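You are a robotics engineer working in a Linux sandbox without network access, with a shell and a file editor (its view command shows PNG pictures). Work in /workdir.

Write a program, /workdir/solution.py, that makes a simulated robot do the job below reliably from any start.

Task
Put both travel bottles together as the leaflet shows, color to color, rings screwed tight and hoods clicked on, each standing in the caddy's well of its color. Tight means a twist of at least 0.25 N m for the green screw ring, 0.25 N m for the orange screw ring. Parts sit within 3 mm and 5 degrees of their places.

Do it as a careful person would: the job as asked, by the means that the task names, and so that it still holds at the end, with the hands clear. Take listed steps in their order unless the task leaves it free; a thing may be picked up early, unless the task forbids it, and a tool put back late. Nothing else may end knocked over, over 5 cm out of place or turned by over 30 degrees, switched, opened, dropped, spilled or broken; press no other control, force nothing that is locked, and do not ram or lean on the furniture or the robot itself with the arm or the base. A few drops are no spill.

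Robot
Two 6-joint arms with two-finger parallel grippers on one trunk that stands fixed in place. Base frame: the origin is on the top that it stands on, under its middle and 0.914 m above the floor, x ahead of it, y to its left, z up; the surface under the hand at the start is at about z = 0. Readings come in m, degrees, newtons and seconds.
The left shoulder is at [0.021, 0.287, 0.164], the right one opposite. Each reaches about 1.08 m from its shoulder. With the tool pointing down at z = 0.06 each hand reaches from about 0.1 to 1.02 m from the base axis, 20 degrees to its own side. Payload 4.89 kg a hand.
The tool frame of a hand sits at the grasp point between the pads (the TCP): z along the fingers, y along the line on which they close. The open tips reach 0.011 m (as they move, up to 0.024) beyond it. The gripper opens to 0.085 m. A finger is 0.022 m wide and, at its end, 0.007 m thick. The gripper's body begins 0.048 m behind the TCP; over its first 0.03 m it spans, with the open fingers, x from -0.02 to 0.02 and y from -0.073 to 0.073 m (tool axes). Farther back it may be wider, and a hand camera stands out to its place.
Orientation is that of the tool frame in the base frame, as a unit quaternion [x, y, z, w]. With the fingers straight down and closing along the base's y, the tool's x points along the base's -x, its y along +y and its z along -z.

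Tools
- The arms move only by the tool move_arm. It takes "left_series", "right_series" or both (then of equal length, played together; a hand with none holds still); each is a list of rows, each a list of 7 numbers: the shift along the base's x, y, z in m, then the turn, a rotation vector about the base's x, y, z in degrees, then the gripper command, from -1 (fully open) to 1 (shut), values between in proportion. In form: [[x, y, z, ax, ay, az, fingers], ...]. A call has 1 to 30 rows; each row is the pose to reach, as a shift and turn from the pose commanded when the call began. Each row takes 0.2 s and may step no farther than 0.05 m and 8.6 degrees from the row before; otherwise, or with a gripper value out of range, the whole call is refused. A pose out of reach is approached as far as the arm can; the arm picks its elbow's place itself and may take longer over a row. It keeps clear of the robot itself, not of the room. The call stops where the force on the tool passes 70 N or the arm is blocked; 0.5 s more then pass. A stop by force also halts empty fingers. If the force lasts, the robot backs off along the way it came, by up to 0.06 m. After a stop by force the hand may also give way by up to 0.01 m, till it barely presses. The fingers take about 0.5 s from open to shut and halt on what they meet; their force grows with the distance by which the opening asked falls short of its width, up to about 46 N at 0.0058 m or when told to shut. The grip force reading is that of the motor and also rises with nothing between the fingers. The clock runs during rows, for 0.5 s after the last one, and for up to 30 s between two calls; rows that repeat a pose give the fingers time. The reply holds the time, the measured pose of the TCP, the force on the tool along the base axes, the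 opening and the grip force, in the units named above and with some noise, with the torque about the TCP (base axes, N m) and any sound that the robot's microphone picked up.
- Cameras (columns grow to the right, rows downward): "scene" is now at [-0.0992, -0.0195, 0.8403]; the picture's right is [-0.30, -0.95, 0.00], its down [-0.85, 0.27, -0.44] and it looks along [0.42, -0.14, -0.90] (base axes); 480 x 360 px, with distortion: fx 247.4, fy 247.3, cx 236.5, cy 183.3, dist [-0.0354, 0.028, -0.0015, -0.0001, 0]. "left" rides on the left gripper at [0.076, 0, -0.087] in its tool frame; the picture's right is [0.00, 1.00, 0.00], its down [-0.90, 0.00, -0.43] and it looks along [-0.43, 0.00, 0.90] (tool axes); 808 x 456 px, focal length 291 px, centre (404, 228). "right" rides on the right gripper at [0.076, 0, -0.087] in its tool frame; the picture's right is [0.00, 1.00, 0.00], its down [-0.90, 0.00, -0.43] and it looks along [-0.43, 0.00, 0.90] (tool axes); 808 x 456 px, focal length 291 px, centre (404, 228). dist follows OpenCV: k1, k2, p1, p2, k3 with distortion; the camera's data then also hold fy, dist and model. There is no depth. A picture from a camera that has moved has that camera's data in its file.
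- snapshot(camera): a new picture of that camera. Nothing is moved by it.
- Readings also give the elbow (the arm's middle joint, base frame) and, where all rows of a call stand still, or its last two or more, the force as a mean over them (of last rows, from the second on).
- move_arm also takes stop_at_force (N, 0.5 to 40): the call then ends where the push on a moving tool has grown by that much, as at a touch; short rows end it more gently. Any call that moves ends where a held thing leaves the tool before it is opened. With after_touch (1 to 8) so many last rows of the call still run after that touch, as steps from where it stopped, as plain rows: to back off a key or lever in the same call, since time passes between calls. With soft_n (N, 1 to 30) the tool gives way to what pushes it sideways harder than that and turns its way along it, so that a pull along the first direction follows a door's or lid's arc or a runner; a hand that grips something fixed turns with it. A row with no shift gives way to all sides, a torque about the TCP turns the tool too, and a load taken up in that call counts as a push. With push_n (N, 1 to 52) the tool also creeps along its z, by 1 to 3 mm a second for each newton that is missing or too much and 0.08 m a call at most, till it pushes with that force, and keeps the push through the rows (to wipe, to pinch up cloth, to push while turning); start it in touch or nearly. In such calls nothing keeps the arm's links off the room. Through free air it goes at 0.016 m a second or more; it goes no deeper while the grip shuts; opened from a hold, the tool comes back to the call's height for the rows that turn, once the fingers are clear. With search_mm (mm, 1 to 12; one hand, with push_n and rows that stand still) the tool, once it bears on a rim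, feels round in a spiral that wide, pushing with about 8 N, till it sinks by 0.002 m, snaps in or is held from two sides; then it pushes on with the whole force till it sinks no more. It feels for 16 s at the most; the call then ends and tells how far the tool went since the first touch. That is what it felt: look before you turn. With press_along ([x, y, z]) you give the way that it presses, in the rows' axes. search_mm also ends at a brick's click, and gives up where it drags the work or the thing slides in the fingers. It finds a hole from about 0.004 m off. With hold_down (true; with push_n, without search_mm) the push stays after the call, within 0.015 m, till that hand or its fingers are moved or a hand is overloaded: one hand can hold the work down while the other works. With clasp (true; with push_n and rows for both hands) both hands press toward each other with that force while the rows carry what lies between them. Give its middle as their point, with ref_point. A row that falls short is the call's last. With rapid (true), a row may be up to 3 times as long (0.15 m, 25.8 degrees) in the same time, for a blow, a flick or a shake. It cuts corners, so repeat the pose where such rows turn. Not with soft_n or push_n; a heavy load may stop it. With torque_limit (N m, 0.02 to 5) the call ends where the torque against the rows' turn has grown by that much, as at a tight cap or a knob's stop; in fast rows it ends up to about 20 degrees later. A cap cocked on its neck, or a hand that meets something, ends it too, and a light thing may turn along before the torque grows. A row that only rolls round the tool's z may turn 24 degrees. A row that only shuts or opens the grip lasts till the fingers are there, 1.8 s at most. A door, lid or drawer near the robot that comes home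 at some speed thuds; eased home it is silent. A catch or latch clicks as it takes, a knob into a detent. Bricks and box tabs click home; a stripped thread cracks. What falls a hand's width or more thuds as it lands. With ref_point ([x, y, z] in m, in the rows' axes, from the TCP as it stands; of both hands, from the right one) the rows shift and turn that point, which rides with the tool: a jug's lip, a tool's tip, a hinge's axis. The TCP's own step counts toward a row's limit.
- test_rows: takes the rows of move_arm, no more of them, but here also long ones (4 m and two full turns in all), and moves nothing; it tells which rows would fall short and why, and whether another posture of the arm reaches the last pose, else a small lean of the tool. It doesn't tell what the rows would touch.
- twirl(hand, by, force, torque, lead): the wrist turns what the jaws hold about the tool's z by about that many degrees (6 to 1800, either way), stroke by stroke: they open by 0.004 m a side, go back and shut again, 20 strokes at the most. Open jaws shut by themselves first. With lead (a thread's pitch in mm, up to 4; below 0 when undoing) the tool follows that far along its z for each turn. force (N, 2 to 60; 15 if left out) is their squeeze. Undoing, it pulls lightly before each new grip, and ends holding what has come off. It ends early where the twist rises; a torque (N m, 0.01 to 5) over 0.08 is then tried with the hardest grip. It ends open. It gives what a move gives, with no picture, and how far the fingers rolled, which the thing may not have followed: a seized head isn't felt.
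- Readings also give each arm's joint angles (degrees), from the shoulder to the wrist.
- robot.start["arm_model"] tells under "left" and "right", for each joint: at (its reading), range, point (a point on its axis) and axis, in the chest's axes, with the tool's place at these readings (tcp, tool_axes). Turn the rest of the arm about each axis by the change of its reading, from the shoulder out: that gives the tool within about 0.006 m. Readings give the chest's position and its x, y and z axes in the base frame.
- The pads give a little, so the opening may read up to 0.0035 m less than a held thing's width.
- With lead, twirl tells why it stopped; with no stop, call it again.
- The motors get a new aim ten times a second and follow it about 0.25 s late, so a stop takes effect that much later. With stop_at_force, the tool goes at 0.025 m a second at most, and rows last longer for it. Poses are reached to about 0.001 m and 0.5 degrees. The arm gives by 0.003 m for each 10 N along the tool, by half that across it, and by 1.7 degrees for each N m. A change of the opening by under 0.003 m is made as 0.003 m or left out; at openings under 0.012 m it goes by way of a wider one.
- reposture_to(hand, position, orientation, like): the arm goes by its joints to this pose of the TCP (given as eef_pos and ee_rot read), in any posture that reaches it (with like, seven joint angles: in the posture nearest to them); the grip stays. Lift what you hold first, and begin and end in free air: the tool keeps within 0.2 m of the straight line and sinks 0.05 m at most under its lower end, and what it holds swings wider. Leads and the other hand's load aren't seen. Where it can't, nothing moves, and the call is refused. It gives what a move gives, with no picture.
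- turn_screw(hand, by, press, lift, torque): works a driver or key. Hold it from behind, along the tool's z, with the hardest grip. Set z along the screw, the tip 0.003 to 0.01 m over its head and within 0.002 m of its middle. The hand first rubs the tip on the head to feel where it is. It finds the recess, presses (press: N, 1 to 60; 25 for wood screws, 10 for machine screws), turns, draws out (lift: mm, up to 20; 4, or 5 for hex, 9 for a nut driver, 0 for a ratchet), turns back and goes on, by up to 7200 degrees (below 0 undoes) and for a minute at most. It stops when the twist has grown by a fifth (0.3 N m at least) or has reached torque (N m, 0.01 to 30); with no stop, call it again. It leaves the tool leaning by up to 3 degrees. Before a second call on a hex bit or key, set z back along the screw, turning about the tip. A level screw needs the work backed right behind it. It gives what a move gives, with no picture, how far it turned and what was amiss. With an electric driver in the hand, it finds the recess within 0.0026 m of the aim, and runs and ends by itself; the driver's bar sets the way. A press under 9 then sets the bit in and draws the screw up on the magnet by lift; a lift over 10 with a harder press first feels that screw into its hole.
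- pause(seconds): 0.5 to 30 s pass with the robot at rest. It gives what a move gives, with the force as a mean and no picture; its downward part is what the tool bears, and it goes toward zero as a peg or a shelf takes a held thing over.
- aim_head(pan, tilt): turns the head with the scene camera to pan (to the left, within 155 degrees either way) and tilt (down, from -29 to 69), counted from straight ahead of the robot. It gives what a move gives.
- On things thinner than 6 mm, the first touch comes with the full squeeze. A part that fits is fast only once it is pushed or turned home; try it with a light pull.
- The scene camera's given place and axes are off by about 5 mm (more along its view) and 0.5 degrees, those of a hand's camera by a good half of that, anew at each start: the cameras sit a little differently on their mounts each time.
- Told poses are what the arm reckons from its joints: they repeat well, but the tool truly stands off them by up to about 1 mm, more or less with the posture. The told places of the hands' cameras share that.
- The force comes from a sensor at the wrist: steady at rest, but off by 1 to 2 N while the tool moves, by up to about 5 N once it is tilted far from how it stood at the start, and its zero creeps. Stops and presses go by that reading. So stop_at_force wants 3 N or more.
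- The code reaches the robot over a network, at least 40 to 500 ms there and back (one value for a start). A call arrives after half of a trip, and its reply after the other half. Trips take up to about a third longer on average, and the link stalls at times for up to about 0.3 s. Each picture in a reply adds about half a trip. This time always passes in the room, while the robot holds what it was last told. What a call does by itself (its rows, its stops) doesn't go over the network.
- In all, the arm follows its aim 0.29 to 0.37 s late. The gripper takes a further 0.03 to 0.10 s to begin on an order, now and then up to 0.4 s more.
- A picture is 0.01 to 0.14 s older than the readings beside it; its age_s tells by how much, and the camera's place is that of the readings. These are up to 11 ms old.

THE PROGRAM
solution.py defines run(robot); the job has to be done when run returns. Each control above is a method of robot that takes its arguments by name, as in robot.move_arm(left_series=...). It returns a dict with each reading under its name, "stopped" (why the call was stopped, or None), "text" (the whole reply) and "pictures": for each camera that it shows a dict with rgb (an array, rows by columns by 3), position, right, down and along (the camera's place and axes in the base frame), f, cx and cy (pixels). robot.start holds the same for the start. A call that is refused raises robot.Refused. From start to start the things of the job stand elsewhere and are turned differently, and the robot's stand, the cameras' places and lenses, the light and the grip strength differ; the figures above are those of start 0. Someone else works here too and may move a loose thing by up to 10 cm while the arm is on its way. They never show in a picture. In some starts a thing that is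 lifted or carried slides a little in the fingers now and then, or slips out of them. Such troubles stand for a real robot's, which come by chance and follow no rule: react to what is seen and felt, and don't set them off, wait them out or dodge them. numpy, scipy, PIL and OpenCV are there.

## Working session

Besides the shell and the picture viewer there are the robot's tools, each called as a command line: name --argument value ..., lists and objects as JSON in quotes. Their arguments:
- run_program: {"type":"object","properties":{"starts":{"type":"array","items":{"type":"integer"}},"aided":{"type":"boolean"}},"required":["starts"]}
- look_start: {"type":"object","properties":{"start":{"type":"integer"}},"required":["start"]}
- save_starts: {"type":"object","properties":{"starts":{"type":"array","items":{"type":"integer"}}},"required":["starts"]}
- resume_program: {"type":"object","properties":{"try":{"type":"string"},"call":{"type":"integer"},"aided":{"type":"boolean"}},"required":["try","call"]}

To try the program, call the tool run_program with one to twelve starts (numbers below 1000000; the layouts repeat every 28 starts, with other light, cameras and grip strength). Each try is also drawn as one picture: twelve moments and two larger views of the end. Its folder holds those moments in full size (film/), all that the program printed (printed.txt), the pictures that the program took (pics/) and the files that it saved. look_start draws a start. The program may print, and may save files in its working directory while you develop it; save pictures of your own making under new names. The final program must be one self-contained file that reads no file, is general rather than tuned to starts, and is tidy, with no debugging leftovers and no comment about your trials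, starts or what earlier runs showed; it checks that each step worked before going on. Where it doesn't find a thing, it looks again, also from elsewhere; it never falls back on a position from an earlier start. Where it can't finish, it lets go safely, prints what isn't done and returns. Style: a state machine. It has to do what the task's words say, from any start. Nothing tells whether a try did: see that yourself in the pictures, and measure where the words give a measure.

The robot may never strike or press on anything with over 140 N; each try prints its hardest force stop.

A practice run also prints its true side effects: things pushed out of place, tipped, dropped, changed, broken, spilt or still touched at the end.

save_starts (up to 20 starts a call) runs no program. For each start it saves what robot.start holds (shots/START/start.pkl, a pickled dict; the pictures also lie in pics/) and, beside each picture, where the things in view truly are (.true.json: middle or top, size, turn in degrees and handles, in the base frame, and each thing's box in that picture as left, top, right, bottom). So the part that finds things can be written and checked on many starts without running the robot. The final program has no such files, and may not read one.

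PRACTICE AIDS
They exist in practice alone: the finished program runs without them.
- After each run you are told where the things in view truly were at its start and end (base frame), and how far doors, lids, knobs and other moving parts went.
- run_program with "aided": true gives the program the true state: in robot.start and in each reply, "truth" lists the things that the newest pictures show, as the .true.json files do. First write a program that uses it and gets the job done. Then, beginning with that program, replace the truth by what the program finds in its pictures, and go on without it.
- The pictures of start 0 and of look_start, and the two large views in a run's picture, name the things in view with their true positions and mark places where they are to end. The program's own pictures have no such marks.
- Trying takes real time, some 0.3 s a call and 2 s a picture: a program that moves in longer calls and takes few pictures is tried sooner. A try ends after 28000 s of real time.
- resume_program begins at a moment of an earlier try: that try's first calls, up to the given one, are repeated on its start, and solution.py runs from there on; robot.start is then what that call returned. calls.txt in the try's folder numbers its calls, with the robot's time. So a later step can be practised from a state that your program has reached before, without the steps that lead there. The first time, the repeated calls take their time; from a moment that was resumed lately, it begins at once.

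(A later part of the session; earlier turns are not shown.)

run_program --starts '[76,77,78,79,80,81,82,83,84,85,86,103]'

```text
start 76: the program ran to its end; ended at 726 s after 413 calls; force stops 0; side effects: none; picture: runs/032_start76/film.png
truly, at the start (base frame, m): bottle caddy middle [0.242, 0.016, 0.019], turned -11.0 degrees; green travel bottle middle [0.503, 0.024, 0.053], turned -25.0 degrees; bottle vent middle [0.369, -0.331, 0.036], turned 14.0 degrees; bottle teat middle [0.405, -0.005, 0.02], turned -107.0 degrees; bottle vent middle [0.551, -0.157, 0.036], turned 30.0 degrees; bottle teat middle [0.281, 0.362, 0.02], turned 132.0 degrees; green screw ring middle [0.268, -0.341, 0.01], turned -54.0 degrees; green bottle hood middle [0.208, -0.138, 0.028], turned -179.0 degrees; orange screw ring middle [0.27, 0.142, 0.01], turned 127.0 degrees; orange bottle hood middle [0.306, -0.146, 0.028], turned -69.0 degrees; scanner cradle plug middle [0.68, 0.13, 0.068], turned 90.0 degrees; bottle leaflet middle [0.497, 0.326, 0.133], turned -92.0 degrees; card terminal plug middle [0.68, 0.35, 0.068], turned 90.0 degrees; stretch wrap roll middle [0.75, -0.3, 0.075], turned 90.0 degrees; scanner cradle cord middle [0.738, 0.123, 0.011]; packing tape roll middle [0.78, -0.42, 0.024], turned 90.0 degrees
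truly, at the end (base frame, m): bottle caddy middle [0.245, 0.019, 0.019], turned -12.0 degrees; green travel bottle middle [0.196, 0.029, 0.059], turned -102.0 degrees; bottle vent middle [0.197, 0.029, 0.089], turned 76.0 degrees; orange travel bottle middle [0.294, 0.009, 0.059], turned 40.0 degrees; bottle vent middle [0.294, 0.009, 0.089], turned 49.0 degrees; green screw ring middle [0.196, 0.029, 0.108], turned 154.0 degrees; green bottle hood middle [0.196, 0.029, 0.131], turned -171.0 degrees; orange screw ring middle [0.294, 0.009, 0.108], turned -74.0 degrees; orange bottle hood middle [0.294, 0.009, 0.131], turned -60.0 degrees; bottle leaflet middle [0.497, 0.326, 0.133], turned -92.0 degrees; sealed water bottle middle [0.65, 0.59, 0.101], turned 90.0 degrees; pothos cutting middle [0.496, -0.736, 0.115], turned 90.0 degrees; drying stand middle [0.43, -0.225, 0.034], turned -90.0 degrees; glass plant bowl middle [0.495, -0.75, 0.063], turned 90.0 degrees
truly, parts that move: scan button slides from 0 (shut) to 2 (open) mm: -0 at the start, -0 to -0 on the way, -0 at the end; label roll cover turns from 0 (shut) to 100 (open) degrees: -0 at the start, -0 to -0 on the way, -0 at the end; serving drawer slides from 0 (shut) to 430 (open) mm: 0 at the start, 0 to 0 on the way, 0 at the end; wrap second drawer slides from 0 (shut) to 430 (open) mm: 0 at the start, 0 to 0 on the way, 0 at the end
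Setback: the right arm was stopped on its way: stopped in row 4 (right hand): the held thing left the tool; the commanded pose is now the measured one.
Setback: the green ring is not where it was.
Setback: the right hand was stopped on its way out: stopped in row 5 (right hand): the held thing left the tool; the commanded pose is now the measured one.
Both bottles are put together and stand in their wells.

start 77: the program ran to its end; ended at 633 s after 342 calls; force stops 0; side effects: none; picture: runs/032_start77/film.png
truly, at the start (base frame, m): bottle caddy middle [0.231, 0.175, 0.019], turned 168.0 degrees; green travel bottle middle [0.364, -0.194, 0.053], turned -178.0 degrees; bottle vent middle [0.496, -0.016, 0.036], turned -99.0 degrees; bottle teat middle [0.423, 0.098, 0.02], turned 70.0 degrees; orange travel bottle middle [0.266, 0.552, 0.053], turned -173.0 degrees; bottle vent middle [0.31, 0.071, 0.036], turned 0.0 degrees; bottle teat middle [0.029, 0.283, 0.02], turned 153.0 degrees; green screw ring middle [0.207, 0.047, 0.01], turned -112.0 degrees; orange screw ring middle [0.178, 0.497, 0.01], turned -118.0 degrees; orange bottle hood middle [0.236, -0.166, 0.028], turned 44.0 degrees; bottle leaflet middle [0.447, 0.51, 0.133], turned -91.0 degrees; drying stand middle [0.38, -0.075, 0.034], turned -90.0 degrees; sealed water bottle middle [0.6, 0.74, 0.101], turned 90.0 degrees
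truly, at the end (base frame, m): bottle caddy middle [0.232, 0.175, 0.019], turned 168.0 degrees; green travel bottle middle [0.282, 0.163, 0.059], turned -152.0 degrees; bottle vent middle [0.184, 0.185, 0.089], turned -114.0 degrees; orange travel bottle middle [0.184, 0.185, 0.059], turned 72.0 degrees; green bottle hood middle [0.282, 0.163, 0.131], turned 111.0 degrees; orange screw ring middle [0.184, 0.185, 0.108], turned -36.0 degrees; orange bottle hood middle [0.184, 0.185, 0.131], turned 75.0 degrees; pothos cutting middle [0.446, -0.586, 0.115], turned 90.0 degrees; bottle leaflet middle [0.447, 0.51, 0.133], turned -91.0 degrees; glass plant bowl middle [0.445, -0.6, 0.063], turned 90.0 degrees; sealed water bottle middle [0.6, 0.74, 0.101], turned 90.0 degrees
truly, parts that move: label roll cover turns from 0 (shut) to 100 (open) degrees: -0 at the start, -0 to -0 on the way, -0 at the end; label text dial turns from -60 (shut) to 60 (open) degrees: -60 at the start, -60 to -60 on the way, -60 at the end; scan button slides from 0 (shut) to 2 (open) mm: -0 at the start, -0 to -0 on the way, -0 at the end; wrap top drawer slides from 0 (shut) to 430 (open) mm: 0 at the start, 0 to 0 on the way, 0 at the end; serving drawer slides from 0 (shut) to 430 (open) mm: 0 at the start, 0 to 0 on the way, 0 at the end; wrap second drawer slides from 0 (shut) to 430 (open) mm: 0 at the start, 0 to 0 on the way, 0 at the end
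Both bottles are put together and stand in their wells.

start 78: the program ran to its end; ended at 701 s after 336 calls; force stops 0; side effects: none; picture: runs/032_start78/film.png
truly, at the start (base frame, m): bottle caddy middle [0.296, 0.103, 0.019], turned -104.0 degrees; green travel bottle middle [0.274, -0.074, 0.053], turned -19.0 degrees; bottle vent middle [0.148, -0.048, 0.036], turned -25.0 degrees; bottle teat middle [0.526, 0.079, 0.02], turned -161.0 degrees; orange travel bottle middle [0.19, 0.377, 0.053], turned 124.0 degrees; bottle vent middle [0.219, -0.265, 0.036], turned 126.0 degrees; bottle teat middle [0.291, 0.286, 0.02], turned -97.0 degrees; green bottle hood middle [0.288, -0.363, 0.028], turned -108.0 degrees; orange screw ring middle [0.285, 0.427, 0.01], turned -4.0 degrees; orange bottle hood middle [0.112, -0.172, 0.028], turned -36.0 degrees; card terminal plug middle [0.68, 0.45, 0.068], turned 90.0 degrees; bottle leaflet middle [0.491, 0.385, 0.133], turned -93.0 degrees; drying stand middle [0.43, -0.125, 0.034], turned -90.0 degrees; scanner cradle plug middle [0.68, 0.23, 0.068], turned 90.0 degrees; stretch wrap roll middle [0.75, -0.2, 0.075], turned 90.0 degrees; label printer plug middle [0.68, -0.01, 0.068], turned 90.0 degrees
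truly, at the end (base frame, m): bottle caddy middle [0.297, 0.103, 0.019], turned -104.0 degrees; green travel bottle middle [0.308, 0.152, 0.059], turned 1.0 degrees; bottle vent middle [0.308, 0.152, 0.089], turned 8.0 degrees; bottle teat middle [0.284, 0.056, 0.133], turned -156.0 degrees; orange travel bottle middle [0.285, 0.056, 0.059], turned 67.0 degrees; bottle vent middle [0.285, 0.056, 0.089], turned 159.0 degrees; green bottle hood middle [0.308, 0.152, 0.131], turned -69.0 degrees; orange screw ring middle [0.285, 0.056, 0.108], turned 90.0 degrees; orange bottle hood middle [0.285, 0.056, 0.131], turned -45.0 degrees; bottle leaflet middle [0.491, 0.385, 0.133], turned -93.0 degrees; pothos cutting middle [0.496, -0.636, 0.115], turned 90.0 degrees; glass plant bowl middle [0.495, -0.65, 0.063], turned 90.0 degrees; sealed water bottle middle [0.65, 0.69, 0.101], turned 90.0 degrees
truly, parts that move: label roll cover turns from 0 (shut) to 100 (open) degrees: -0 at the start, -0 to -0 on the way, -0 at the end; wrap top drawer slides from 0 (shut) to 430 (open) mm: 0 at the start, 0 to 0 on the way, 0 at the end; serving drawer slides from 0 (shut) to 430 (open) mm: 0 at the start, 0 to 0 on the way, 0 at the end; wrap second drawer slides from 0 (shut) to 430 (open) mm: 0 at the start, 0 to 0 on the way, 0 at the end
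Both bottles are put together and stand in their wells.

start 79: the program ran to its end; ended at 651 s after 335 calls; force stops 0; side effects: none; picture: runs/032_start79/film.png
truly, at the start (base frame, m): bottle caddy middle [0.271, 0.014, 0.019], turned 90.0 degrees; green travel bottle middle [0.397, 0.074, 0.053], turned -108.0 degrees; bottle vent middle [0.344, -0.133, 0.036], turned 41.0 degrees; bottle teat middle [0.243, -0.427, 0.02], turned -139.0 degrees; orange travel bottle middle [0.117, 0.132, 0.053], turned 79.0 degrees; bottle vent middle [0.5, -0.05, 0.036], turned 5.0 degrees; bottle teat middle [0.27, 0.164, 0.02], turned -55.0 degrees; green screw ring middle [0.549, -0.213, 0.01], turned -27.0 degrees; green bottle hood middle [0.124, -0.245, 0.028], turned -176.0 degrees; orange screw ring middle [0.264, 0.432, 0.01], turned 9.0 degrees; orange bottle hood middle [0.249, -0.231, 0.028], turned -74.0 degrees; scanner cradle plug middle [0.68, 0.18, 0.068], turned 90.0 degrees; drying stand middle [0.43, -0.175, 0.034], turned -90.0 degrees; bottle leaflet middle [0.492, 0.371, 0.133], turned -88.0 degrees; card terminal plug middle [0.68, 0.4, 0.068], turned 90.0 degrees; scanner cradle cord middle [0.738, 0.173, 0.011]
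truly, at the end (base frame, m): bottle caddy middle [0.272, 0.012, 0.019], turned 89.0 degrees; green travel bottle middle [0.273, -0.038, 0.059], turned -138.0 degrees; bottle vent middle [0.272, -0.037, 0.089], turned 33.0 degrees; bottle teat middle [0.273, 0.063, 0.133], turned -58.0 degrees; orange travel bottle middle [0.273, 0.063, 0.059], turned 82.0 degrees; bottle vent middle [0.273, 0.063, 0.089], turned 28.0 degrees; bottle teat middle [0.273, -0.038, 0.133], turned -85.0 degrees; green screw ring middle [0.273, -0.038, 0.108], turned 178.0 degrees; green bottle hood middle [0.273, -0.038, 0.131], turned -165.0 degrees; orange screw ring middle [0.273, 0.063, 0.108], turned 106.0 degrees; orange bottle hood middle [0.273, 0.063, 0.131], turned -34.0 degrees; bottle leaflet middle [0.492, 0.371, 0.133], turned -88.0 degrees; pothos cutting middle [0.496, -0.686, 0.115], turned 90.0 degrees; glass plant bowl middle [0.495, -0.7, 0.063], turned 90.0 degrees
truly, parts that move: label roll cover turns from 0 (shut) to 100 (open) degrees: -0 at the start, -0 to -0 on the way, -0 at the end; wrap top drawer slides from 0 (shut) to 430 (open) mm: 0 at the start, 0 to 0 on the way, 0 at the end; serving drawer slides from 0 (shut) to 430 (open) mm: 0 at the start, 0 to 0 on the way, 0 at the end; wrap second drawer slides from 0 (shut) to 430 (open) mm: 0 at the start, 0 to 0 on the way, 0 at the end
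Both bottles are put together and stand in their wells.

start 80: the program ran to its end; ended at 614 s after 347 calls; force stops 0; side effects: none; picture: runs/032_start80/film.png
truly, at the start (base frame, m): bottle caddy middle [0.405, 0.003, 0.019], turned 179.0 degrees; green travel bottle middle [0.541, -0.152, 0.053], turned -78.0 degrees; bottle vent middle [0.243, -0.075, 0.036], turned 159.0 degrees; bottle teat middle [0.449, -0.098, 0.02], turned 114.0 degrees; orange travel bottle middle [0.272, 0.101, 0.053], turned -177.0 degrees; bottle vent middle [0.349, -0.15, 0.036], turned 147.0 degrees; green screw ring middle [0.445, -0.373, 0.01], turned -68.0 degrees; green bottle hood middle [0.253, -0.259, 0.028], turned 173.0 degrees; orange bottle hood middle [0.344, -0.272, 0.028], turned 80.0 degrees; scanner cradle plug middle [0.68, 0.13, 0.068], turned 90.0 degrees; card terminal plug middle [0.68, 0.35, 0.068], turned 90.0 degrees; scanner cradle cord middle [0.738, 0.123, 0.011]; bottle leaflet middle [0.461, 0.363, 0.133], turned -80.0 degrees; drying stand middle [0.43, -0.225, 0.034], turned -90.0 degrees; card terminal cord middle [0.752, 0.422, 0.009]; barcode scanner middle [0.92, 0.11, 0.036], turned 90.0 degrees
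truly, at the end (base frame, m): bottle caddy middle [0.407, 0.001, 0.019], turned 178.0 degrees; green travel bottle middle [0.458, 0.0, 0.059], turned -67.0 degrees; bottle vent middle [0.357, 0.003, 0.089], turned 171.0 degrees; orange travel bottle middle [0.357, 0.003, 0.059], turned 152.0 degrees; bottle vent middle [0.458, -0.001, 0.089], turned 168.0 degrees; green screw ring middle [0.458, 0.0, 0.108], turned 139.0 degrees; green bottle hood middle [0.458, 0.0, 0.131], turned -157.0 degrees; orange screw ring middle [0.357, 0.003, 0.108], turned 177.0 degrees; orange bottle hood middle [0.357, 0.003, 0.131], turned 101.0 degrees; bottle leaflet middle [0.461, 0.363, 0.133], turned -80.0 degrees; pothos cutting middle [0.496, -0.736, 0.115], turned 90.0 degrees; drying stand middle [0.43, -0.225, 0.034], turned -90.0 degrees; glass plant bowl middle [0.495, -0.75, 0.063], turned 90.0 degrees
truly, parts that move: scan button slides from 0 (shut) to 2 (open) mm: -0 at the start, -0 to -0 on the way, -0 at the end; label roll cover turns from 0 (shut) to 100 (open) degrees: -0 at the start, -0 to -0 on the way, -0 at the end; serving drawer slides from 0 (shut) to 430 (open) mm: 0 at the start, 0 to 0 on the way, 0 at the end
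Both bottles are put together and stand in their wells.

start 81: the program ran to its end; ended at 669 s after 342 calls; force stops 0; side effects: none; picture: runs/032_start81/film.png
truly, at the start (base frame, m): bottle caddy middle [0.173, 0.083, 0.019], turned -169.0 degrees; green travel bottle middle [0.397, 0.1, 0.053], turned 21.0 degrees; bottle vent middle [0.164, -0.271, 0.036], turned -42.0 degrees; bottle teat middle [0.013, 0.087, 0.02], turned -90.0 degrees; orange travel bottle middle [0.256, 0.239, 0.053], turned 136.0 degrees; bottle vent middle [0.457, -0.108, 0.036], turned 133.0 degrees; bottle teat middle [0.154, 0.245, 0.02], turned -40.0 degrees; green screw ring middle [0.287, -0.032, 0.01], turned -103.0 degrees; green bottle hood middle [0.139, -0.13, 0.028], turned -85.0 degrees; orange screw ring middle [0.204, 0.548, 0.01], turned -163.0 degrees; orange bottle hood middle [0.072, -0.24, 0.028], turned -3.0 degrees; scanner cradle plug middle [0.63, 0.28, 0.068], turned 90.0 degrees; stretch wrap roll middle [0.7, -0.15, 0.075], turned 90.0 degrees; scanner cradle cord middle [0.688, 0.273, 0.011]; label printer plug middle [0.63, 0.04, 0.068], turned 90.0 degrees; packing tape roll middle [0.73, -0.27, 0.024], turned 90.0 degrees
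truly, at the end (base frame, m): bottle caddy middle [0.175, 0.082, 0.019], turned -169.0 degrees; green travel bottle middle [0.225, 0.091, 0.059], turned 20.0 degrees; bottle vent middle [0.126, 0.073, 0.089], turned -10.0 degrees; bottle teat middle [0.225, 0.091, 0.133], turned -74.0 degrees; orange travel bottle middle [0.126, 0.072, 0.059], turned 79.0 degrees; bottle vent middle [0.225, 0.091, 0.089], turned 162.0 degrees; bottle teat middle [0.126, 0.073, 0.133], turned -79.0 degrees; green screw ring middle [0.225, 0.091, 0.108], turned 69.0 degrees; green bottle hood middle [0.225, 0.091, 0.131], turned -74.0 degrees; orange screw ring middle [0.126, 0.072, 0.108], turned -129.0 degrees; orange bottle hood middle [0.126, 0.072, 0.131], turned 47.0 degrees; pothos cutting middle [0.446, -0.586, 0.115], turned 90.0 degrees; bottle leaflet middle [0.412, 0.484, 0.133], turned -90.0 degrees; glass plant bowl middle [0.445, -0.6, 0.063], turned 90.0 degrees
truly, parts that move: label roll cover turns from 0 (shut) to 100 (open) degrees: -0 at the start, -0 to -0 on the way, -0 at the end; scan button slides from 0 (shut) to 2 (open) mm: -0 at the start, -0 to -0 on the way, -0 at the end; label text dial turns from -60 (shut) to 60 (open) degrees: -60 at the start, -60 to -60 on the way, -60 at the end; serving drawer slides from 0 (shut) to 430 (open) mm: 0 at the start, 0 to 0 on the way, 0 at the end; wrap top drawer slides from 0 (shut) to 430 (open) mm: 0 at the start, 0 to 0 on the way, 0 at the end
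Both bottles are put together and stand in their wells.

start 82: the program ran to its end; ended at 704 s after 371 calls; force stops 0; side effects: none; picture: runs/032_start82/film.png
truly, at the start (base frame, m): bottle caddy middle [0.312, -0.142, 0.019], turned 101.0 degrees; green travel bottle middle [0.259, 0.105, 0.053], turned -77.0 degrees; bottle vent middle [0.408, 0.073, 0.036], turned -14.0 degrees; bottle vent middle [0.449, -0.277, 0.036], turned -78.0 degrees; bottle teat middle [0.195, 0.226, 0.02], turned 61.0 degrees; green bottle hood middle [0.16, -0.338, 0.028], turned 68.0 degrees; orange screw ring middle [0.33, 0.349, 0.01], turned 66.0 degrees; orange bottle hood middle [0.334, -0.334, 0.028], turned -76.0 degrees; stretch wrap roll middle [0.75, -0.2, 0.075], turned 90.0 degrees; label printer plug middle [0.68, -0.01, 0.068], turned 90.0 degrees; packing tape roll middle [0.78, -0.32, 0.024], turned 90.0 degrees; scanner cradle cord middle [0.738, 0.223, 0.011]; bottle leaflet middle [0.497, 0.378, 0.133], turned -93.0 degrees; label printer cord middle [0.752, -0.018, 0.011]; drying stand middle [0.43, -0.125, 0.034], turned -90.0 degrees; label roll cover middle [0.878, -0.03, 0.111], turned to -0.0 degrees (shut 0.0, open 100.0)
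truly, at the end (base frame, m): bottle caddy middle [0.313, -0.143, 0.019], turned 101.0 degrees; green travel bottle middle [0.323, -0.192, 0.059], turned -128.0 degrees; bottle teat middle [0.323, -0.192, 0.133], turned 141.0 degrees; orange travel bottle middle [0.304, -0.094, 0.059], turned -17.0 degrees; bottle vent middle [0.323, -0.192, 0.089], turned -66.0 degrees; bottle teat middle [0.304, -0.095, 0.133], turned 31.0 degrees; green screw ring middle [0.323, -0.192, 0.108], turned 23.0 degrees; green bottle hood middle [0.323, -0.192, 0.131], turned 79.0 degrees; orange screw ring middle [0.304, -0.094, 0.108], turned 168.0 degrees; orange bottle hood middle [0.304, -0.094, 0.131], turned -26.0 degrees; bottle leaflet middle [0.497, 0.378, 0.133], turned -93.0 degrees; pothos cutting middle [0.496, -0.636, 0.115], turned 90.0 degrees; glass plant bowl middle [0.495, -0.65, 0.063], turned 90.0 degrees
truly, parts that move: label roll cover turns from 0 (shut) to 100 (open) degrees: -0 at the start, -0 to -0 on the way, -0 at the end; scan button slides from 0 (shut) to 2 (open) mm: -0 at the start, -0 to -0 on the way, -0 at the end; label text dial turns from -60 (shut) to 60 (open) degrees: -60 at the start, -60 to -60 on the way, -60 at the end
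Both bottles are put together and stand in their wells.

start 83: the program ran to its end; ended at 727 s after 364 calls; force stops 0; side effects: none; picture: runs/032_start83/film.png
truly, at the start (base frame, m): bottle caddy middle [0.323, -0.045, 0.019], turned 143.0 degrees; green travel bottle middle [0.092, -0.1, 0.053], turned -24.0 degrees; bottle vent middle [0.491, -0.016, 0.036], turned -24.0 degrees; orange travel bottle middle [0.271, 0.199, 0.053], turned -115.0 degrees; bottle vent middle [0.071, -0.264, 0.036], turned 173.0 degrees; bottle teat middle [0.313, 0.282, 0.02], turned 112.0 degrees; green screw ring middle [0.566, -0.197, 0.01], turned 18.0 degrees; green bottle hood middle [0.487, -0.376, 0.028], turned -42.0 degrees; orange screw ring middle [0.153, 0.241, 0.01], turned -166.0 degrees; orange bottle hood middle [0.314, -0.288, 0.028], turned 167.0 degrees; bottle leaflet middle [0.498, 0.278, 0.133], turned -89.0 degrees; scanner cradle cord middle [0.738, 0.123, 0.011]; stretch wrap roll middle [0.75, -0.3, 0.075], turned 90.0 degrees; packing tape roll middle [0.78, -0.42, 0.024], turned 90.0 degrees; card terminal cord middle [0.752, 0.422, 0.009]; label printer plug middle [0.68, -0.11, 0.068], turned 90.0 degrees
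truly, at the end (base frame, m): bottle caddy middle [0.326, -0.045, 0.019], turned 143.0 degrees; green travel bottle middle [0.366, -0.074, 0.059], turned 0.0 degrees; bottle vent middle [0.366, -0.074, 0.089], turned -38.0 degrees; orange travel bottle middle [0.287, -0.015, 0.059], turned -135.0 degrees; bottle vent middle [0.287, -0.015, 0.089], turned 75.0 degrees; green screw ring middle [0.366, -0.074, 0.108], turned -147.0 degrees; green bottle hood middle [0.366, -0.074, 0.131], turned -12.0 degrees; orange screw ring middle [0.287, -0.015, 0.108], turned -14.0 degrees; orange bottle hood middle [0.287, -0.015, 0.131], turned 178.0 degrees; bottle leaflet middle [0.498, 0.278, 0.133], turned -89.0 degrees; sealed water bottle middle [0.65, 0.59, 0.101], turned 90.0 degrees; pothos cutting middle [0.496, -0.736, 0.115], turned 90.0 degrees; drying stand middle [0.43, -0.225, 0.034], turned -90.0 degrees; glass plant bowl middle [0.495, -0.75, 0.063], turned 90.0 degrees
truly, parts that move: scan button slides from 0 (shut) to 2 (open) mm: -0 at the start, -0 to -0 on the way, -0 at the end; label roll cover turns from 0 (shut) to 100 (open) degrees: -0 at the start, -0 to -0 on the way, -0 at the end; wrap top drawer slides from 0 (shut) to 430 (open) mm: 0 at the start, 0 to 0 on the way, 0 at the end; serving drawer slides from 0 (shut) to 430 (open) mm: 0 at the start, 0 to 0 on the way, 0 at the end
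Setback: the blue vent is not where it was.
Both bottles are put together and stand in their wells.

start 84: the program ran to its end; ended at 1286 s after 589 calls; force stops 0; side effects: none; picture: runs/032_start84/film.png
truly, at the start (base frame, m): bottle caddy middle [0.267, -0.042, 0.019], turned 36.0 degrees; green travel bottle middle [0.17, -0.491, 0.053], turned -55.0 degrees; bottle vent middle [0.481, -0.125, 0.036], turned 10.0 degrees; bottle teat middle [0.36, -0.482, 0.02], turned -83.0 degrees; orange travel bottle middle [0.119, 0.106, 0.053], turned 126.0 degrees; bottle vent middle [0.575, -0.192, 0.036], turned -57.0 degrees; bottle teat middle [0.208, 0.133, 0.02], turned 170.0 degrees; green screw ring middle [0.254, -0.354, 0.01], turned 29.0 degrees; green bottle hood middle [0.068, -0.21, 0.028], turned 77.0 degrees; orange screw ring middle [0.282, 0.229, 0.01], turned 67.0 degrees; orange bottle hood middle [0.239, -0.247, 0.028], turned 81.0 degrees; bottle leaflet middle [0.498, 0.217, 0.133], turned -93.0 degrees; drying stand middle [0.43, -0.325, 0.034], turned -90.0 degrees; scanner cradle cord middle [0.738, 0.023, 0.011]; card terminal cord middle [0.752, 0.322, 0.009]; stretch wrap roll middle [0.75, -0.4, 0.075], turned 90.0 degrees
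truly, at the end (base frame, m): bottle caddy middle [0.267, -0.042, 0.019], turned 36.0 degrees; green travel bottle middle [0.226, -0.071, 0.059], turned 65.0 degrees; bottle vent middle [0.441, -0.121, 0.031], turned 57.0 degrees; bottle teat middle [0.36, -0.482, 0.02], turned -83.0 degrees; orange travel bottle middle [0.307, -0.013, 0.059], turned 95.0 degrees; bottle vent middle [0.226, -0.071, 0.089], turned -17.0 degrees; bottle teat middle [0.208, 0.133, 0.02], turned 170.0 degrees; green screw ring middle [0.254, -0.354, 0.01], turned 29.0 degrees; green bottle hood middle [0.068, -0.21, 0.028], turned 77.0 degrees; orange screw ring middle [0.282, 0.229, 0.01], turned 67.0 degrees; orange bottle hood middle [0.239, -0.247, 0.028], turned 81.0 degrees; sealed water bottle middle [0.65, 0.49, 0.101], turned 90.0 degrees; drying stand middle [0.43, -0.325, 0.034], turned -90.0 degrees; bottle leaflet middle [0.498, 0.217, 0.133], turned -93.0 degrees; stretch wrap roll middle [0.75, -0.4, 0.075], turned 90.0 degrees
truly, parts that move: label roll cover turns from 0 (shut) to 100 (open) degrees: -0 at the start, -0 to -0 on the way, -0 at the end; wrap top drawer slides from 0 (shut) to 430 (open) mm: 0 at the start, 0 to 0 on the way, 0 at the end; wrap second drawer slides from 0 (shut) to 430 (open) mm: 0 at the start, 0 to 0 on the way, 0 at the end; serving drawer slides from 0 (shut) to 430 (open) mm: 0 at the start, 0 to 0 on the way, 0 at the end; scan button slides from 0 (shut) to 2 (open) mm: -0 at the start, -0 to -0 on the way, -0 at the end; label text dial turns from -60 (shut) to 60 (open) degrees: -60 at the start, -60 to -60 on the way, -60 at the end
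Setback: the blue vent is not where it was.
Not done for the green bottle: put in the teat, put in the ring, put in the hood.
Not done for the orange bottle: put in the vent, put in the teat, put in the ring, put in the hood.

start 85: the program ran to its end; ended at 802 s after 371 calls; force stops 1, the hardest at 70 N; side effects: none; picture: runs/032_start85/film.png
truly, at the start (base frame, m): bottle caddy middle [0.422, 0.147, 0.019], turned -142.0 degrees; green travel bottle middle [0.17, 0.049, 0.053], turned -76.0 degrees; bottle vent middle [0.249, 0.137, 0.036], turned 90.0 degrees; bottle teat middle [0.165, 0.156, 0.02], turned 87.0 degrees; orange travel bottle middle [0.22, 0.343, 0.053], turned 115.0 degrees; bottle vent middle [0.264, -0.069, 0.036], turned 72.0 degrees; bottle teat middle [0.206, 0.221, 0.02], turned 13.0 degrees; green screw ring middle [0.183, -0.117, 0.01], turned -86.0 degrees; green bottle hood middle [0.037, -0.164, 0.028], turned -104.0 degrees; orange bottle hood middle [0.37, -0.278, 0.028], turned 5.0 degrees; card terminal plug middle [0.63, 0.5, 0.068], turned 90.0 degrees; scanner cradle plug middle [0.63, 0.28, 0.068], turned 90.0 degrees; bottle leaflet middle [0.429, 0.525, 0.133], turned -90.0 degrees; scanner cradle cord middle [0.688, 0.273, 0.011]; card terminal cord middle [0.702, 0.572, 0.009]; drying stand middle [0.38, -0.075, 0.034], turned -90.0 degrees
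truly, at the end (base frame, m): bottle caddy middle [0.424, 0.148, 0.019], turned -142.0 degrees; green travel bottle middle [0.464, 0.179, 0.059], turned -45.0 degrees; bottle vent middle [0.386, 0.118, 0.089], turned 73.0 degrees; orange travel bottle middle [0.386, 0.118, 0.059], turned 79.0 degrees; green bottle hood middle [0.464, 0.179, 0.131], turned -124.0 degrees; orange screw ring middle [0.386, 0.118, 0.108], turned -36.0 degrees; orange bottle hood middle [0.386, 0.118, 0.131], turned 35.0 degrees; pothos cutting middle [0.446, -0.586, 0.115], turned 90.0 degrees; bottle leaflet middle [0.429, 0.525, 0.133], turned -90.0 degrees; glass plant bowl middle [0.445, -0.6, 0.063], turned 90.0 degrees
truly, parts that move: label roll cover turns from 0 (shut) to 100 (open) degrees: -0 at the start, -0 to -0 on the way, -0 at the end; label text dial turns from -60 (shut) to 60 (open) degrees: -60 at the start, -60 to -60 on the way, -60 at the end; scan button slides from 0 (shut) to 2 (open) mm: -0 at the start, -0 to -0 on the way, -0 at the end; serving drawer slides from 0 (shut) to 430 (open) mm: 0 at the start, 0 to 0 on the way, 0 at the end
Setback: the turn was stopped: stopped in row 10 (left hand): the force on the tool passed its limit at 70 N (the readings are from after the stop); the commanded pose is now the measured one.
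Both bottles are put together and stand in their wells.

start 86: the program ran to its end; ended at 791 s after 436 calls; force stops 0; side effects: none; picture: runs/032_start86/film.png
truly, at the start (base frame, m): bottle caddy middle [0.498, -0.031, 0.019], turned -166.0 degrees; green travel bottle middle [0.514, -0.398, 0.053], turned 158.0 degrees; bottle teat middle [0.276, -0.001, 0.02], turned 79.0 degrees; orange travel bottle middle [0.253, 0.089, 0.053], turned 48.0 degrees; bottle vent middle [0.315, -0.215, 0.036], turned -76.0 degrees; bottle teat middle [0.23, 0.182, 0.02], turned 151.0 degrees; green screw ring middle [0.229, -0.24, 0.01], turned 158.0 degrees; green bottle hood middle [0.29, -0.117, 0.028], turned 131.0 degrees; orange screw ring middle [0.247, 0.274, 0.01], turned 107.0 degrees; orange bottle hood middle [0.353, -0.456, 0.028], turned 88.0 degrees; drying stand middle [0.43, -0.275, 0.034], turned -90.0 degrees; scanner cradle cord middle [0.738, 0.073, 0.011]; stretch wrap roll middle [0.75, -0.35, 0.075], turned 90.0 degrees; bottle leaflet middle [0.412, 0.346, 0.133], turned -91.0 degrees; label printer cord middle [0.752, -0.167, 0.011]; packing tape roll middle [0.78, -0.47, 0.024], turned 90.0 degrees
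truly, at the end (base frame, m): bottle caddy middle [0.499, -0.032, 0.019], turned -166.0 degrees; green travel bottle middle [0.548, -0.019, 0.059], turned -176.0 degrees; bottle vent middle [0.452, -0.044, 0.089], turned -108.0 degrees; orange travel bottle middle [0.451, -0.044, 0.059], turned 15.0 degrees; bottle vent middle [0.548, -0.019, 0.089], turned -60.0 degrees; bottle teat middle [0.451, -0.043, 0.133], turned 138.0 degrees; green screw ring middle [0.548, -0.019, 0.108], turned 2.0 degrees; green bottle hood middle [0.548, -0.019, 0.131], turned 159.0 degrees; orange screw ring middle [0.451, -0.044, 0.108], turned -101.0 degrees; orange bottle hood middle [0.451, -0.044, 0.131], turned 148.0 degrees; bottle leaflet middle [0.412, 0.346, 0.133], turned -91.0 degrees; drying stand middle [0.43, -0.275, 0.034], turned -90.0 degrees; pothos cutting middle [0.496, -0.786, 0.115], turned 90.0 degrees; stretch wrap roll middle [0.75, -0.35, 0.075], turned 90.0 degrees
truly, parts that move: label roll cover turns from 0 (shut) to 100 (open) degrees: -0 at the start, -0 to -0 on the way, -0 at the end; scan button slides from 0 (shut) to 2 (open) mm: -0 at the start, -0 to -0 on the way, -0 at the end; serving drawer slides from 0 (shut) to 430 (open) mm: 0 at the start, 0 to 0 on the way, 0 at the end; label text dial turns from -60 (shut) to 60 (open) degrees: -60 at the start, -60 to -60 on the way, -60 at the end
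Setback: the right arm fell short of a pose.
Setback: the right arm fell short of a pose.
Both bottles are put together and stand in their wells.

start 103: the program ran to its end; ended at 755 s after 388 calls; force stops 0; side effects: none; picture: runs/032_start103/film.png
truly, at the start (base frame, m): bottle caddy middle [0.378, 0.065, 0.019], turned 46.0 degrees; green travel bottle middle [0.261, -0.099, 0.053], turned -116.0 degrees; bottle teat middle [0.119, -0.034, 0.02], turned -29.0 degrees; orange travel bottle middle [0.281, 0.234, 0.053], turned 122.0 degrees; bottle vent middle [0.453, -0.211, 0.016], turned 11.0 degrees; bottle teat middle [0.043, 0.24, 0.02], turned 143.0 degrees; green bottle hood middle [0.176, 0.083, 0.028], turned -156.0 degrees; orange screw ring middle [0.17, 0.263, 0.01], turned 13.0 degrees; orange bottle hood middle [0.395, -0.289, 0.028], turned 158.0 degrees; scanner cradle plug middle [0.68, 0.23, 0.068], turned 90.0 degrees; stretch wrap roll middle [0.75, -0.2, 0.075], turned 90.0 degrees; card terminal plug middle [0.68, 0.45, 0.068], turned 90.0 degrees; scanner cradle cord middle [0.738, 0.223, 0.011]; label printer plug middle [0.68, -0.01, 0.068], turned 90.0 degrees; bottle leaflet middle [0.471, 0.472, 0.133], turned -85.0 degrees; drying stand middle [0.415, -0.128, 0.034], turned -87.0 degrees
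truly, at the end (base frame, m): bottle caddy middle [0.38, 0.065, 0.019], turned 45.0 degrees; green travel bottle middle [0.346, 0.03, 0.059], turned -106.0 degrees; bottle vent middle [0.346, 0.029, 0.089], turned 21.0 degrees; orange travel bottle middle [0.416, 0.099, 0.059], turned 104.0 degrees; bottle vent middle [0.416, 0.099, 0.089], turned 137.0 degrees; green screw ring middle [0.346, 0.03, 0.108], turned 173.0 degrees; green bottle hood middle [0.346, 0.03, 0.131], turned -175.0 degrees; orange screw ring middle [0.416, 0.099, 0.108], turned 158.0 degrees; orange bottle hood middle [0.416, 0.099, 0.131], turned -169.0 degrees; bottle leaflet middle [0.471, 0.472, 0.133], turned -85.0 degrees; pothos cutting middle [0.496, -0.636, 0.115], turned 90.0 degrees; glass plant bowl middle [0.495, -0.65, 0.063], turned 90.0 degrees; sealed water bottle middle [0.65, 0.69, 0.101], turned 90.0 degrees
truly, parts that move: label roll cover turns from 0 (shut) to 100 (open) degrees: -0 at the start, -0 to -0 on the way, -0 at the end; wrap top drawer slides from 0 (shut) to 430 (open) mm: 0 at the start, 0 to 0 on the way, 0 at the end; serving drawer slides from 0 (shut) to 430 (open) mm: 0 at the start, 0 to 0 on the way, 0 at the end; wrap second drawer slides from 0 (shut) to 430 (open) mm: 0 at the start, 0 to 0 on the way, 0 at the end; scan button slides from 0 (shut) to 2 (open) mm: -0 at the start, -0 to -0 on the way, -0 at the end
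Setback: the left hand was stopped on its way out: stopped in row 3 (left hand): the held thing left the tool; the commanded pose is now the measured one.
Both bottles are put together and stand in their wells.
```

```bash
cd /workdir; cat dev/brief.sh; grep -v "^   #" runs/032_start84/log.txt | sed -n '/^SURVEY/,$p' | awk '/blue vent/ && !s {s=1} s' | cut -c1-150 | sed -n 1,90p
```

```text
#!/bin/bash
# brief.sh RUN FROM TO : log without moves, between call numbers
awk -v a=$2 -v b=$3 '{ if (match($0,/#[0-9]+/)) n=substr($0,RSTART+1,RLENGTH-1)+0; if (n>=a && n<=b) print }' /workdir/runs/$1/log.txt | if [ -z "$4" ]; then grep -v '^   #' | grep -v '^   pic' | grep -v '^CHOOSE\|^CARRY\|^RECOVER'; else cat; fi | sed 's/ real [0-9]*//; s/ foot [-0-9. ]*tilt/ tilt/; s/ yaw .*//' | cut -c1-${5:-160}
   blue vent 479.9 -124.7 36.5 tilt 0 right lean 0 tries 2  park -18.0 cost 0.5
   pic 35 #91
   fit  blue vent dof 2 score 1.00 moved -1.2 -0.3 0.0 foot -1.2 -0.3 0.0 tilt 0.0 
GRASP #91 real 373
   pic 36 #94
   fit  blue vent dof 2 score 0.00 moved 0.0 0.0 0.0 foot 0.0 0.0 0.0 tilt 0.0 
TROUBLE the blue vent is not where it was
RECOVER #94 real 377
GLANCE #95 real 379
SEARCH #95 real 379
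   sits blue vent False 
   sits blue vent False 
   search blue vent  0.96 404.5 -97.3 31.0 tilt 140
CHOOSE #108 real 410
APPROACH #108 real 415
   blue vent 574.0 -191.4 36.5 tilt 0 right lean 45 tries 2  park -18.0 cost 7.8
   pic 43 #110
   fit  blue vent dof 2 score 0.78 moved -1.8 0.5 0.0 foot -1.8 0.5 0.0 tilt 0.0 
GRASP #110 real 422
   pic 44 #113
   fit  blue vent dof 2 score 0.75 moved -1.3 0.6 0.0 foot -1.3 0.6 0.0 tilt 0.0 
   pic 45 #117
   fit  blue vent dof 4 score 0.76 moved 1.6 0.1 -0.4 foot 1.5 0.1 -0.4 tilt 0.3 
   fit  blue vent dof 4 score 0.77 moved 2.6 -0.2 7.0 foot 2.3 -0.1 7.0 tilt 0.6 
   fit  blue vent dof 4 score 0.39 moved 0.1 0.4 3.6 foot 0.3 0.3 3.6 tilt 0.1 
CARRY #117 real 431
SEAT #120 real 436
   pic 46 #121
   fit  blue vent dof 4 score 0.79 moved -0.1 0.3 -0.6 foot -0.1 0.3 -0.6 tilt 0.3 
   fit  blue vent dof 4 score 0.80 moved 1.0 0.7 6.7 foot 0.8 0.7 6.7 tilt 0.1 
   fit  blue vent dof 4 score 0.37 moved -0.3 0.0 2.8 foot -0.1 0.1 2.8 tilt 0.5 
   fit well green bottle dof 2 score -1.00 moved 0.0 0.0 0.0 foot 0.0 0.0 0.0 tilt 0.0 
VERIFY #126 real 447
   pic 47 #127
   fit well green bottle dof 2 score -1.00 moved 0.0 0.0 0.0 foot 0.0 0.0 0.0 tilt 0.0 
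   fit  blue vent dof 2 score 0.80 moved -1.7 -0.7 0.0 foot -1.7 -0.7 0.0 tilt 0.0 
   sits blue vent True 
CHOOSE #127 real 448
APPROACH #127 real 460
   blue vent 404.5 -97.3 31.0 tilt 140 right lean 165 tries 0 flipped park -18.0 cost 1.7
   pic 48 #130
   fit  blue vent dof 3 score 0.94 moved 0.2 -0.2 0.0 foot 0.2 -0.2 0.0 tilt 140.1 
GRASP #130 real 471
   pic 49 #133
   fit  blue vent dof 3 score 0.94 moved 0.1 0.1 0.0 foot 0.1 0.1 0.0 tilt 140.1 
   pic 50 #137
   fit  blue vent dof 4 score 0.92 moved 0.5 0.2 0.6 foot 0.4 0.2 0.7 tilt 140.3 
   fit  blue vent dof 4 score 0.95 moved -0.3 0.4 4.6 foot -1.3 0.7 5.4 tilt 142.2 
   fit  blue vent dof 4 score 0.90 moved -0.9 0.5 1.9 foot -0.1 0.2 1.2 tilt 138.3 
CARRY #137 real 479
SET_DOWN #139 real 486
SEARCH #142 real 495
   sits blue vent False 
   search blue vent  0.95 260.6 389.7 31.0 tilt 140
   sits blue vent True 
CHOOSE #155 real 519
APPROACH #155 real 525
   blue vent 260.6 389.7 31.0 tilt 140 left lean 165 tries 0 flipped park -18.0 cost 1.5
   pic 57 #159
   fit  blue vent dof 3 score 0.94 moved -0.7 -0.5 0.0 foot -0.6 -0.4 0.0 tilt 140.2 
GRASP #159 real 535
   pic 58 #162
   fit  blue vent dof 3 score 0.94 moved 0.0 0.1 0.0 foot 0.1 0.1 0.0 tilt 140.2 
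   pic 59 #166
   fit  blue vent dof 4 score 0.93 moved -0.1 -0.7 1.1 foot -0.3 -0.5 1.3 tilt 140.7 
   fit  blue vent dof 4 score 0.97 moved -0.6 -0.2 4.8 foot -1.5 0.6 5.7 tilt 142.6 
   fit  blue vent dof 4 score 0.91 moved -0.9 0.2 1.7 foot -0.2 -0.3 0.9 tilt 138.3 
CARRY #166 real 543
SET_DOWN #169 real 552
SEARCH #172 real 561
   sits blue vent False 
   search blue vent  0.77 440.4 -121.0 31.1 tilt 140
   sits blue vent False 
   search blue vent  0.94 440.3 -120.8 31.2 tilt 140
   sits blue vent True 
   sits blue vent True 
   sits blue vent True 
CHOOSE #216 real 656
APPROACH #216 real 666
   blue vent 440.4 -121.1 31.2 tilt 140 right lean 165 tries 0 flipped park -18.0 cost 1.8
   pic 80 #220
   fit  blue vent dof 3 score 0.93 moved 1.2 -0.2 0.0 foot 1.4 -0.2 0.0 tilt 140.3 
GRASP #220 real 689
   pic 81 #223
   fit  blue vent dof 3 score 0.94 moved -0.0 -0.1 0.0 foot -0.0 -0.1 0.0 tilt 140.3 
   pic 82 #227
   fit  blue vent dof 4 score 0.95 moved 0.4 0.1 -0.1 foot 0.5 0.4 0.1 tilt 140.7 
   fit  blue vent dof 4 score 0.96 moved 0.4 0.0 6.0 foot 0.3 -0.5 5.6 tilt 139.0 
   fit  blue vent dof 4 score 0.93 moved 0.6 1.4 3.3 foot 0.5 1.0 2.9 tilt 139.3 
CARRY #227 real 698
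```

```bash
cd /workdir; grep -B14 -A8 "^TROUBLE" runs/032_start85/log.txt | cut -c1-200; echo; grep -B6 -A3 "^TROUBLE" runs/032_start86/log.txt | cut -c1-260
```

```text
   #193 t420 l n2 [0.0 0.0 13.0]  -> 462.2 178.3 127.2 F 1.6 0.4 0.5 Tz 0.02 w 48.7 g 39 q6 -166
   #194 t422 l n2 [0.0 0.0 0.0]  -> 461.9 178.4 127.0 F 0.3 0.5 -0.7 Tz 0.02 w 66.1 g 0 q6 -166
   #195 t427 l n21 [-0.1 -0.2 0.0]  -> 461.9 178.4 126.8 F 0.1 0.8 -0.5 Tz 0.04 w 66.1 g 0 q6 -4
   #196 t429 l n2 [0.0 -0.1 0.1]  -> 461.9 178.4 126.7 F 0.3 0.2 -0.1 Tz 0.03 w 66.1 g 0 q6 5
   #197 t430 l n1 [0.0 -0.1 0.8] {'stop_at_force': 6.0} -> 461.9 178.4 127.7 F -0.2 0.4 -0.2 Tz 0.03 w 66.1 g 0 q6 5
   #198 t432 l n2 [0.0 0.0 0.0]  -> 461.6 178.4 128.1 F 0.1 0.6 0.8 Tz 0.02 w 49.9 g 37 q6 5
   #199 t439 l n29 [0.0 0.0 0.0] {'push_n': 32, 'torque_limit': 0.4} -> 463.2 177.6 124.4 F -4.2 2.6 30.5 Tz 0.08 w 49.9 g 37 q6 -165
   #200 t440 l n2 [0.0 0.0 12.8]  -> 462.2 177.7 124.8 F 1.0 0.5 0.8 Tz 0.05 w 49.9 g 36 q6 -165
   #201 t442 l n2 [0.0 0.0 0.0]  -> 462.1 177.7 124.7 F -0.1 0.7 -0.2 Tz 0.04 w 66.1 g 0 q6 -165
   #202 t447 l n21 [-0.1 0.4 0.0]  -> 461.7 178.2 124.6 F 0.4 0.4 0.5 Tz 0.03 w 66.1 g 0 q6 -4
   #203 t448 l n2 [0.1 -0.0 0.0]  -> 461.7 178.2 124.5 F 0.3 0.4 -0.3 Tz 0.03 w 66.1 g 0 q6 4
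   #204 t450 l n1 [0.1 -0.0 1.6] {'stop_at_force': 6.0} -> 461.6 178.2 126.6 F -0.5 0.2 -0.4 Tz 0.02 w 66.1 g 0 q6 4
   #205 t451 l n2 [0.0 0.0 0.0]  -> 461.6 178.2 126.9 F -0.6 0.6 0.5 Tz 0.02 w 50.5 g 36 q6 4
   #206 t454 l n29 [0.0 0.0 0.0] {'push_n': 32, 'torque_limit': 0.4} -> 463.5 177.8 124.4 F -0.6 1.1 1.6 Tz 0.04 w 49.9 g 37 q6 -28 stopped in row 10 (left hand): the force on the tool passed its limi
TROUBLE the turn was stopped: stopped in row 10 (left hand): the force on the tool passed its limit at 70 N (the readings are from after the stop); the commanded pose is now the measured one
RECOVER #206 real 679
   #207 t456 l n2 [0.0 0.0 0.0]  -> 463.4 177.7 124.4 F -0.5 0.7 -0.3 Tz 0.03 w 66.4 g 0 q6 -28
   #208 t458 l n6 [0.0 0.0 80.0]  -> 463.3 178.1 204.1 F 0.0 1.0 -0.5 Tz 0.02 w 66.4 g 0 q6 -28
GLANCE #208 real 684
SEARCH #208 real 684
   #209 t460 l n3 [-0.6 -0.1 109.2]  -> 462.4 177.7 313.2 F -0.5 0.0 -1.0 Tz 0.03 w 85.3 g 0 q6 -28
   #210 t464 l n9 [-5.0 294.5 71.0]  -> 458.2 472.0 384.4 F 0.4 -0.5 0.7 Tz 0.00 w 85.3 g 0 q6 -10
   #212 t467 l n9 [166.9 -315.4 -18.0]  -> 625.3 156.0 365.7 F 0.6 0.1 0.2 Tz 0.03 w 85.3 g 0 q6 6

   #114 t221 r n2 [-22.0 5.4 -31.4]  -> 139.3 -242.0 166.2 F -0.2 0.0 -0.1 Tz 0.00 w 36.3 g 0 q6 -157
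   pic 40 #115
   fit  blue vent dof 2 score 1.00 moved 1.8 -1.5 0.0 foot 1.8 -1.5 0.0 tilt 0.0 
GRASP #115 real 411
   #116 t222 r n1 [1.7 -1.5 0.1]  -> 140.8 -243.5 166.3 F 0.0 0.1 -0.1 Tz 0.01 w 36.3 g 0 q6 -158
   #117 t226 r n16 [0.0 -0.1 -80.0] {'stop_at_force': 6.0} -> 141.0 -243.3 108.5 F 0.1 -0.2 -0.1 Tz 0.00 w 36.3 g 0 q6 -158 right hand out of reach, approached as far as the arm can: row 13 (row 13: the arm would meet the robot's body; short by 0.007 m and 0.0
TROUBLE the right arm fell short of a pose
RECOVER #117 real 414
   #118 t227 r n4 [-0.1 -0.5 58.0]  -> 140.9 -244.5 166.2 F -0.2 0.1 -0.2 Tz 0.00 w 36.9 g 0 q6 -159
GLANCE #118 real 416
--
   #132 t253 r n10 [-216.5 101.3 -175.5]  -> 139.6 -242.7 166.5 F 0.2 -0.1 -0.3 Tz 0.00 w 36.3 g 0 q6 162
   pic 47 #133
   fit  blue vent dof 2 score 1.00 moved 2.3 -0.7 0.0 foot 2.3 -0.7 0.0 tilt 0.0 
GRASP #133 real 441
   #134 t254 r n1 [2.1 -0.6 -0.0]  -> 141.2 -243.1 166.5 F 0.0 0.0 -0.1 Tz 0.01 w 36.3 g 0 q6 161
   #135 t258 r n17 [-0.0 0.0 -80.0] {'stop_at_force': 6.0} -> 141.5 -242.8 106.1 F -0.2 -0.3 0.0 Tz 0.01 w 36.3 g 0 q6 161 right hand out of reach, approached as far as the arm can: row 14 (row 14: the arm would meet the robot's body; short by 0.006 m and 0.0 
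TROUBLE the right arm fell short of a pose
RECOVER #135 real 445
   #136 t260 r n5 [-0.4 -0.1 60.4]  -> 140.7 -243.3 166.8 F -0.4 -0.5 -0.2 Tz 0.02 w 36.3 g 0 q6 162
GLANCE #136 real 446
```

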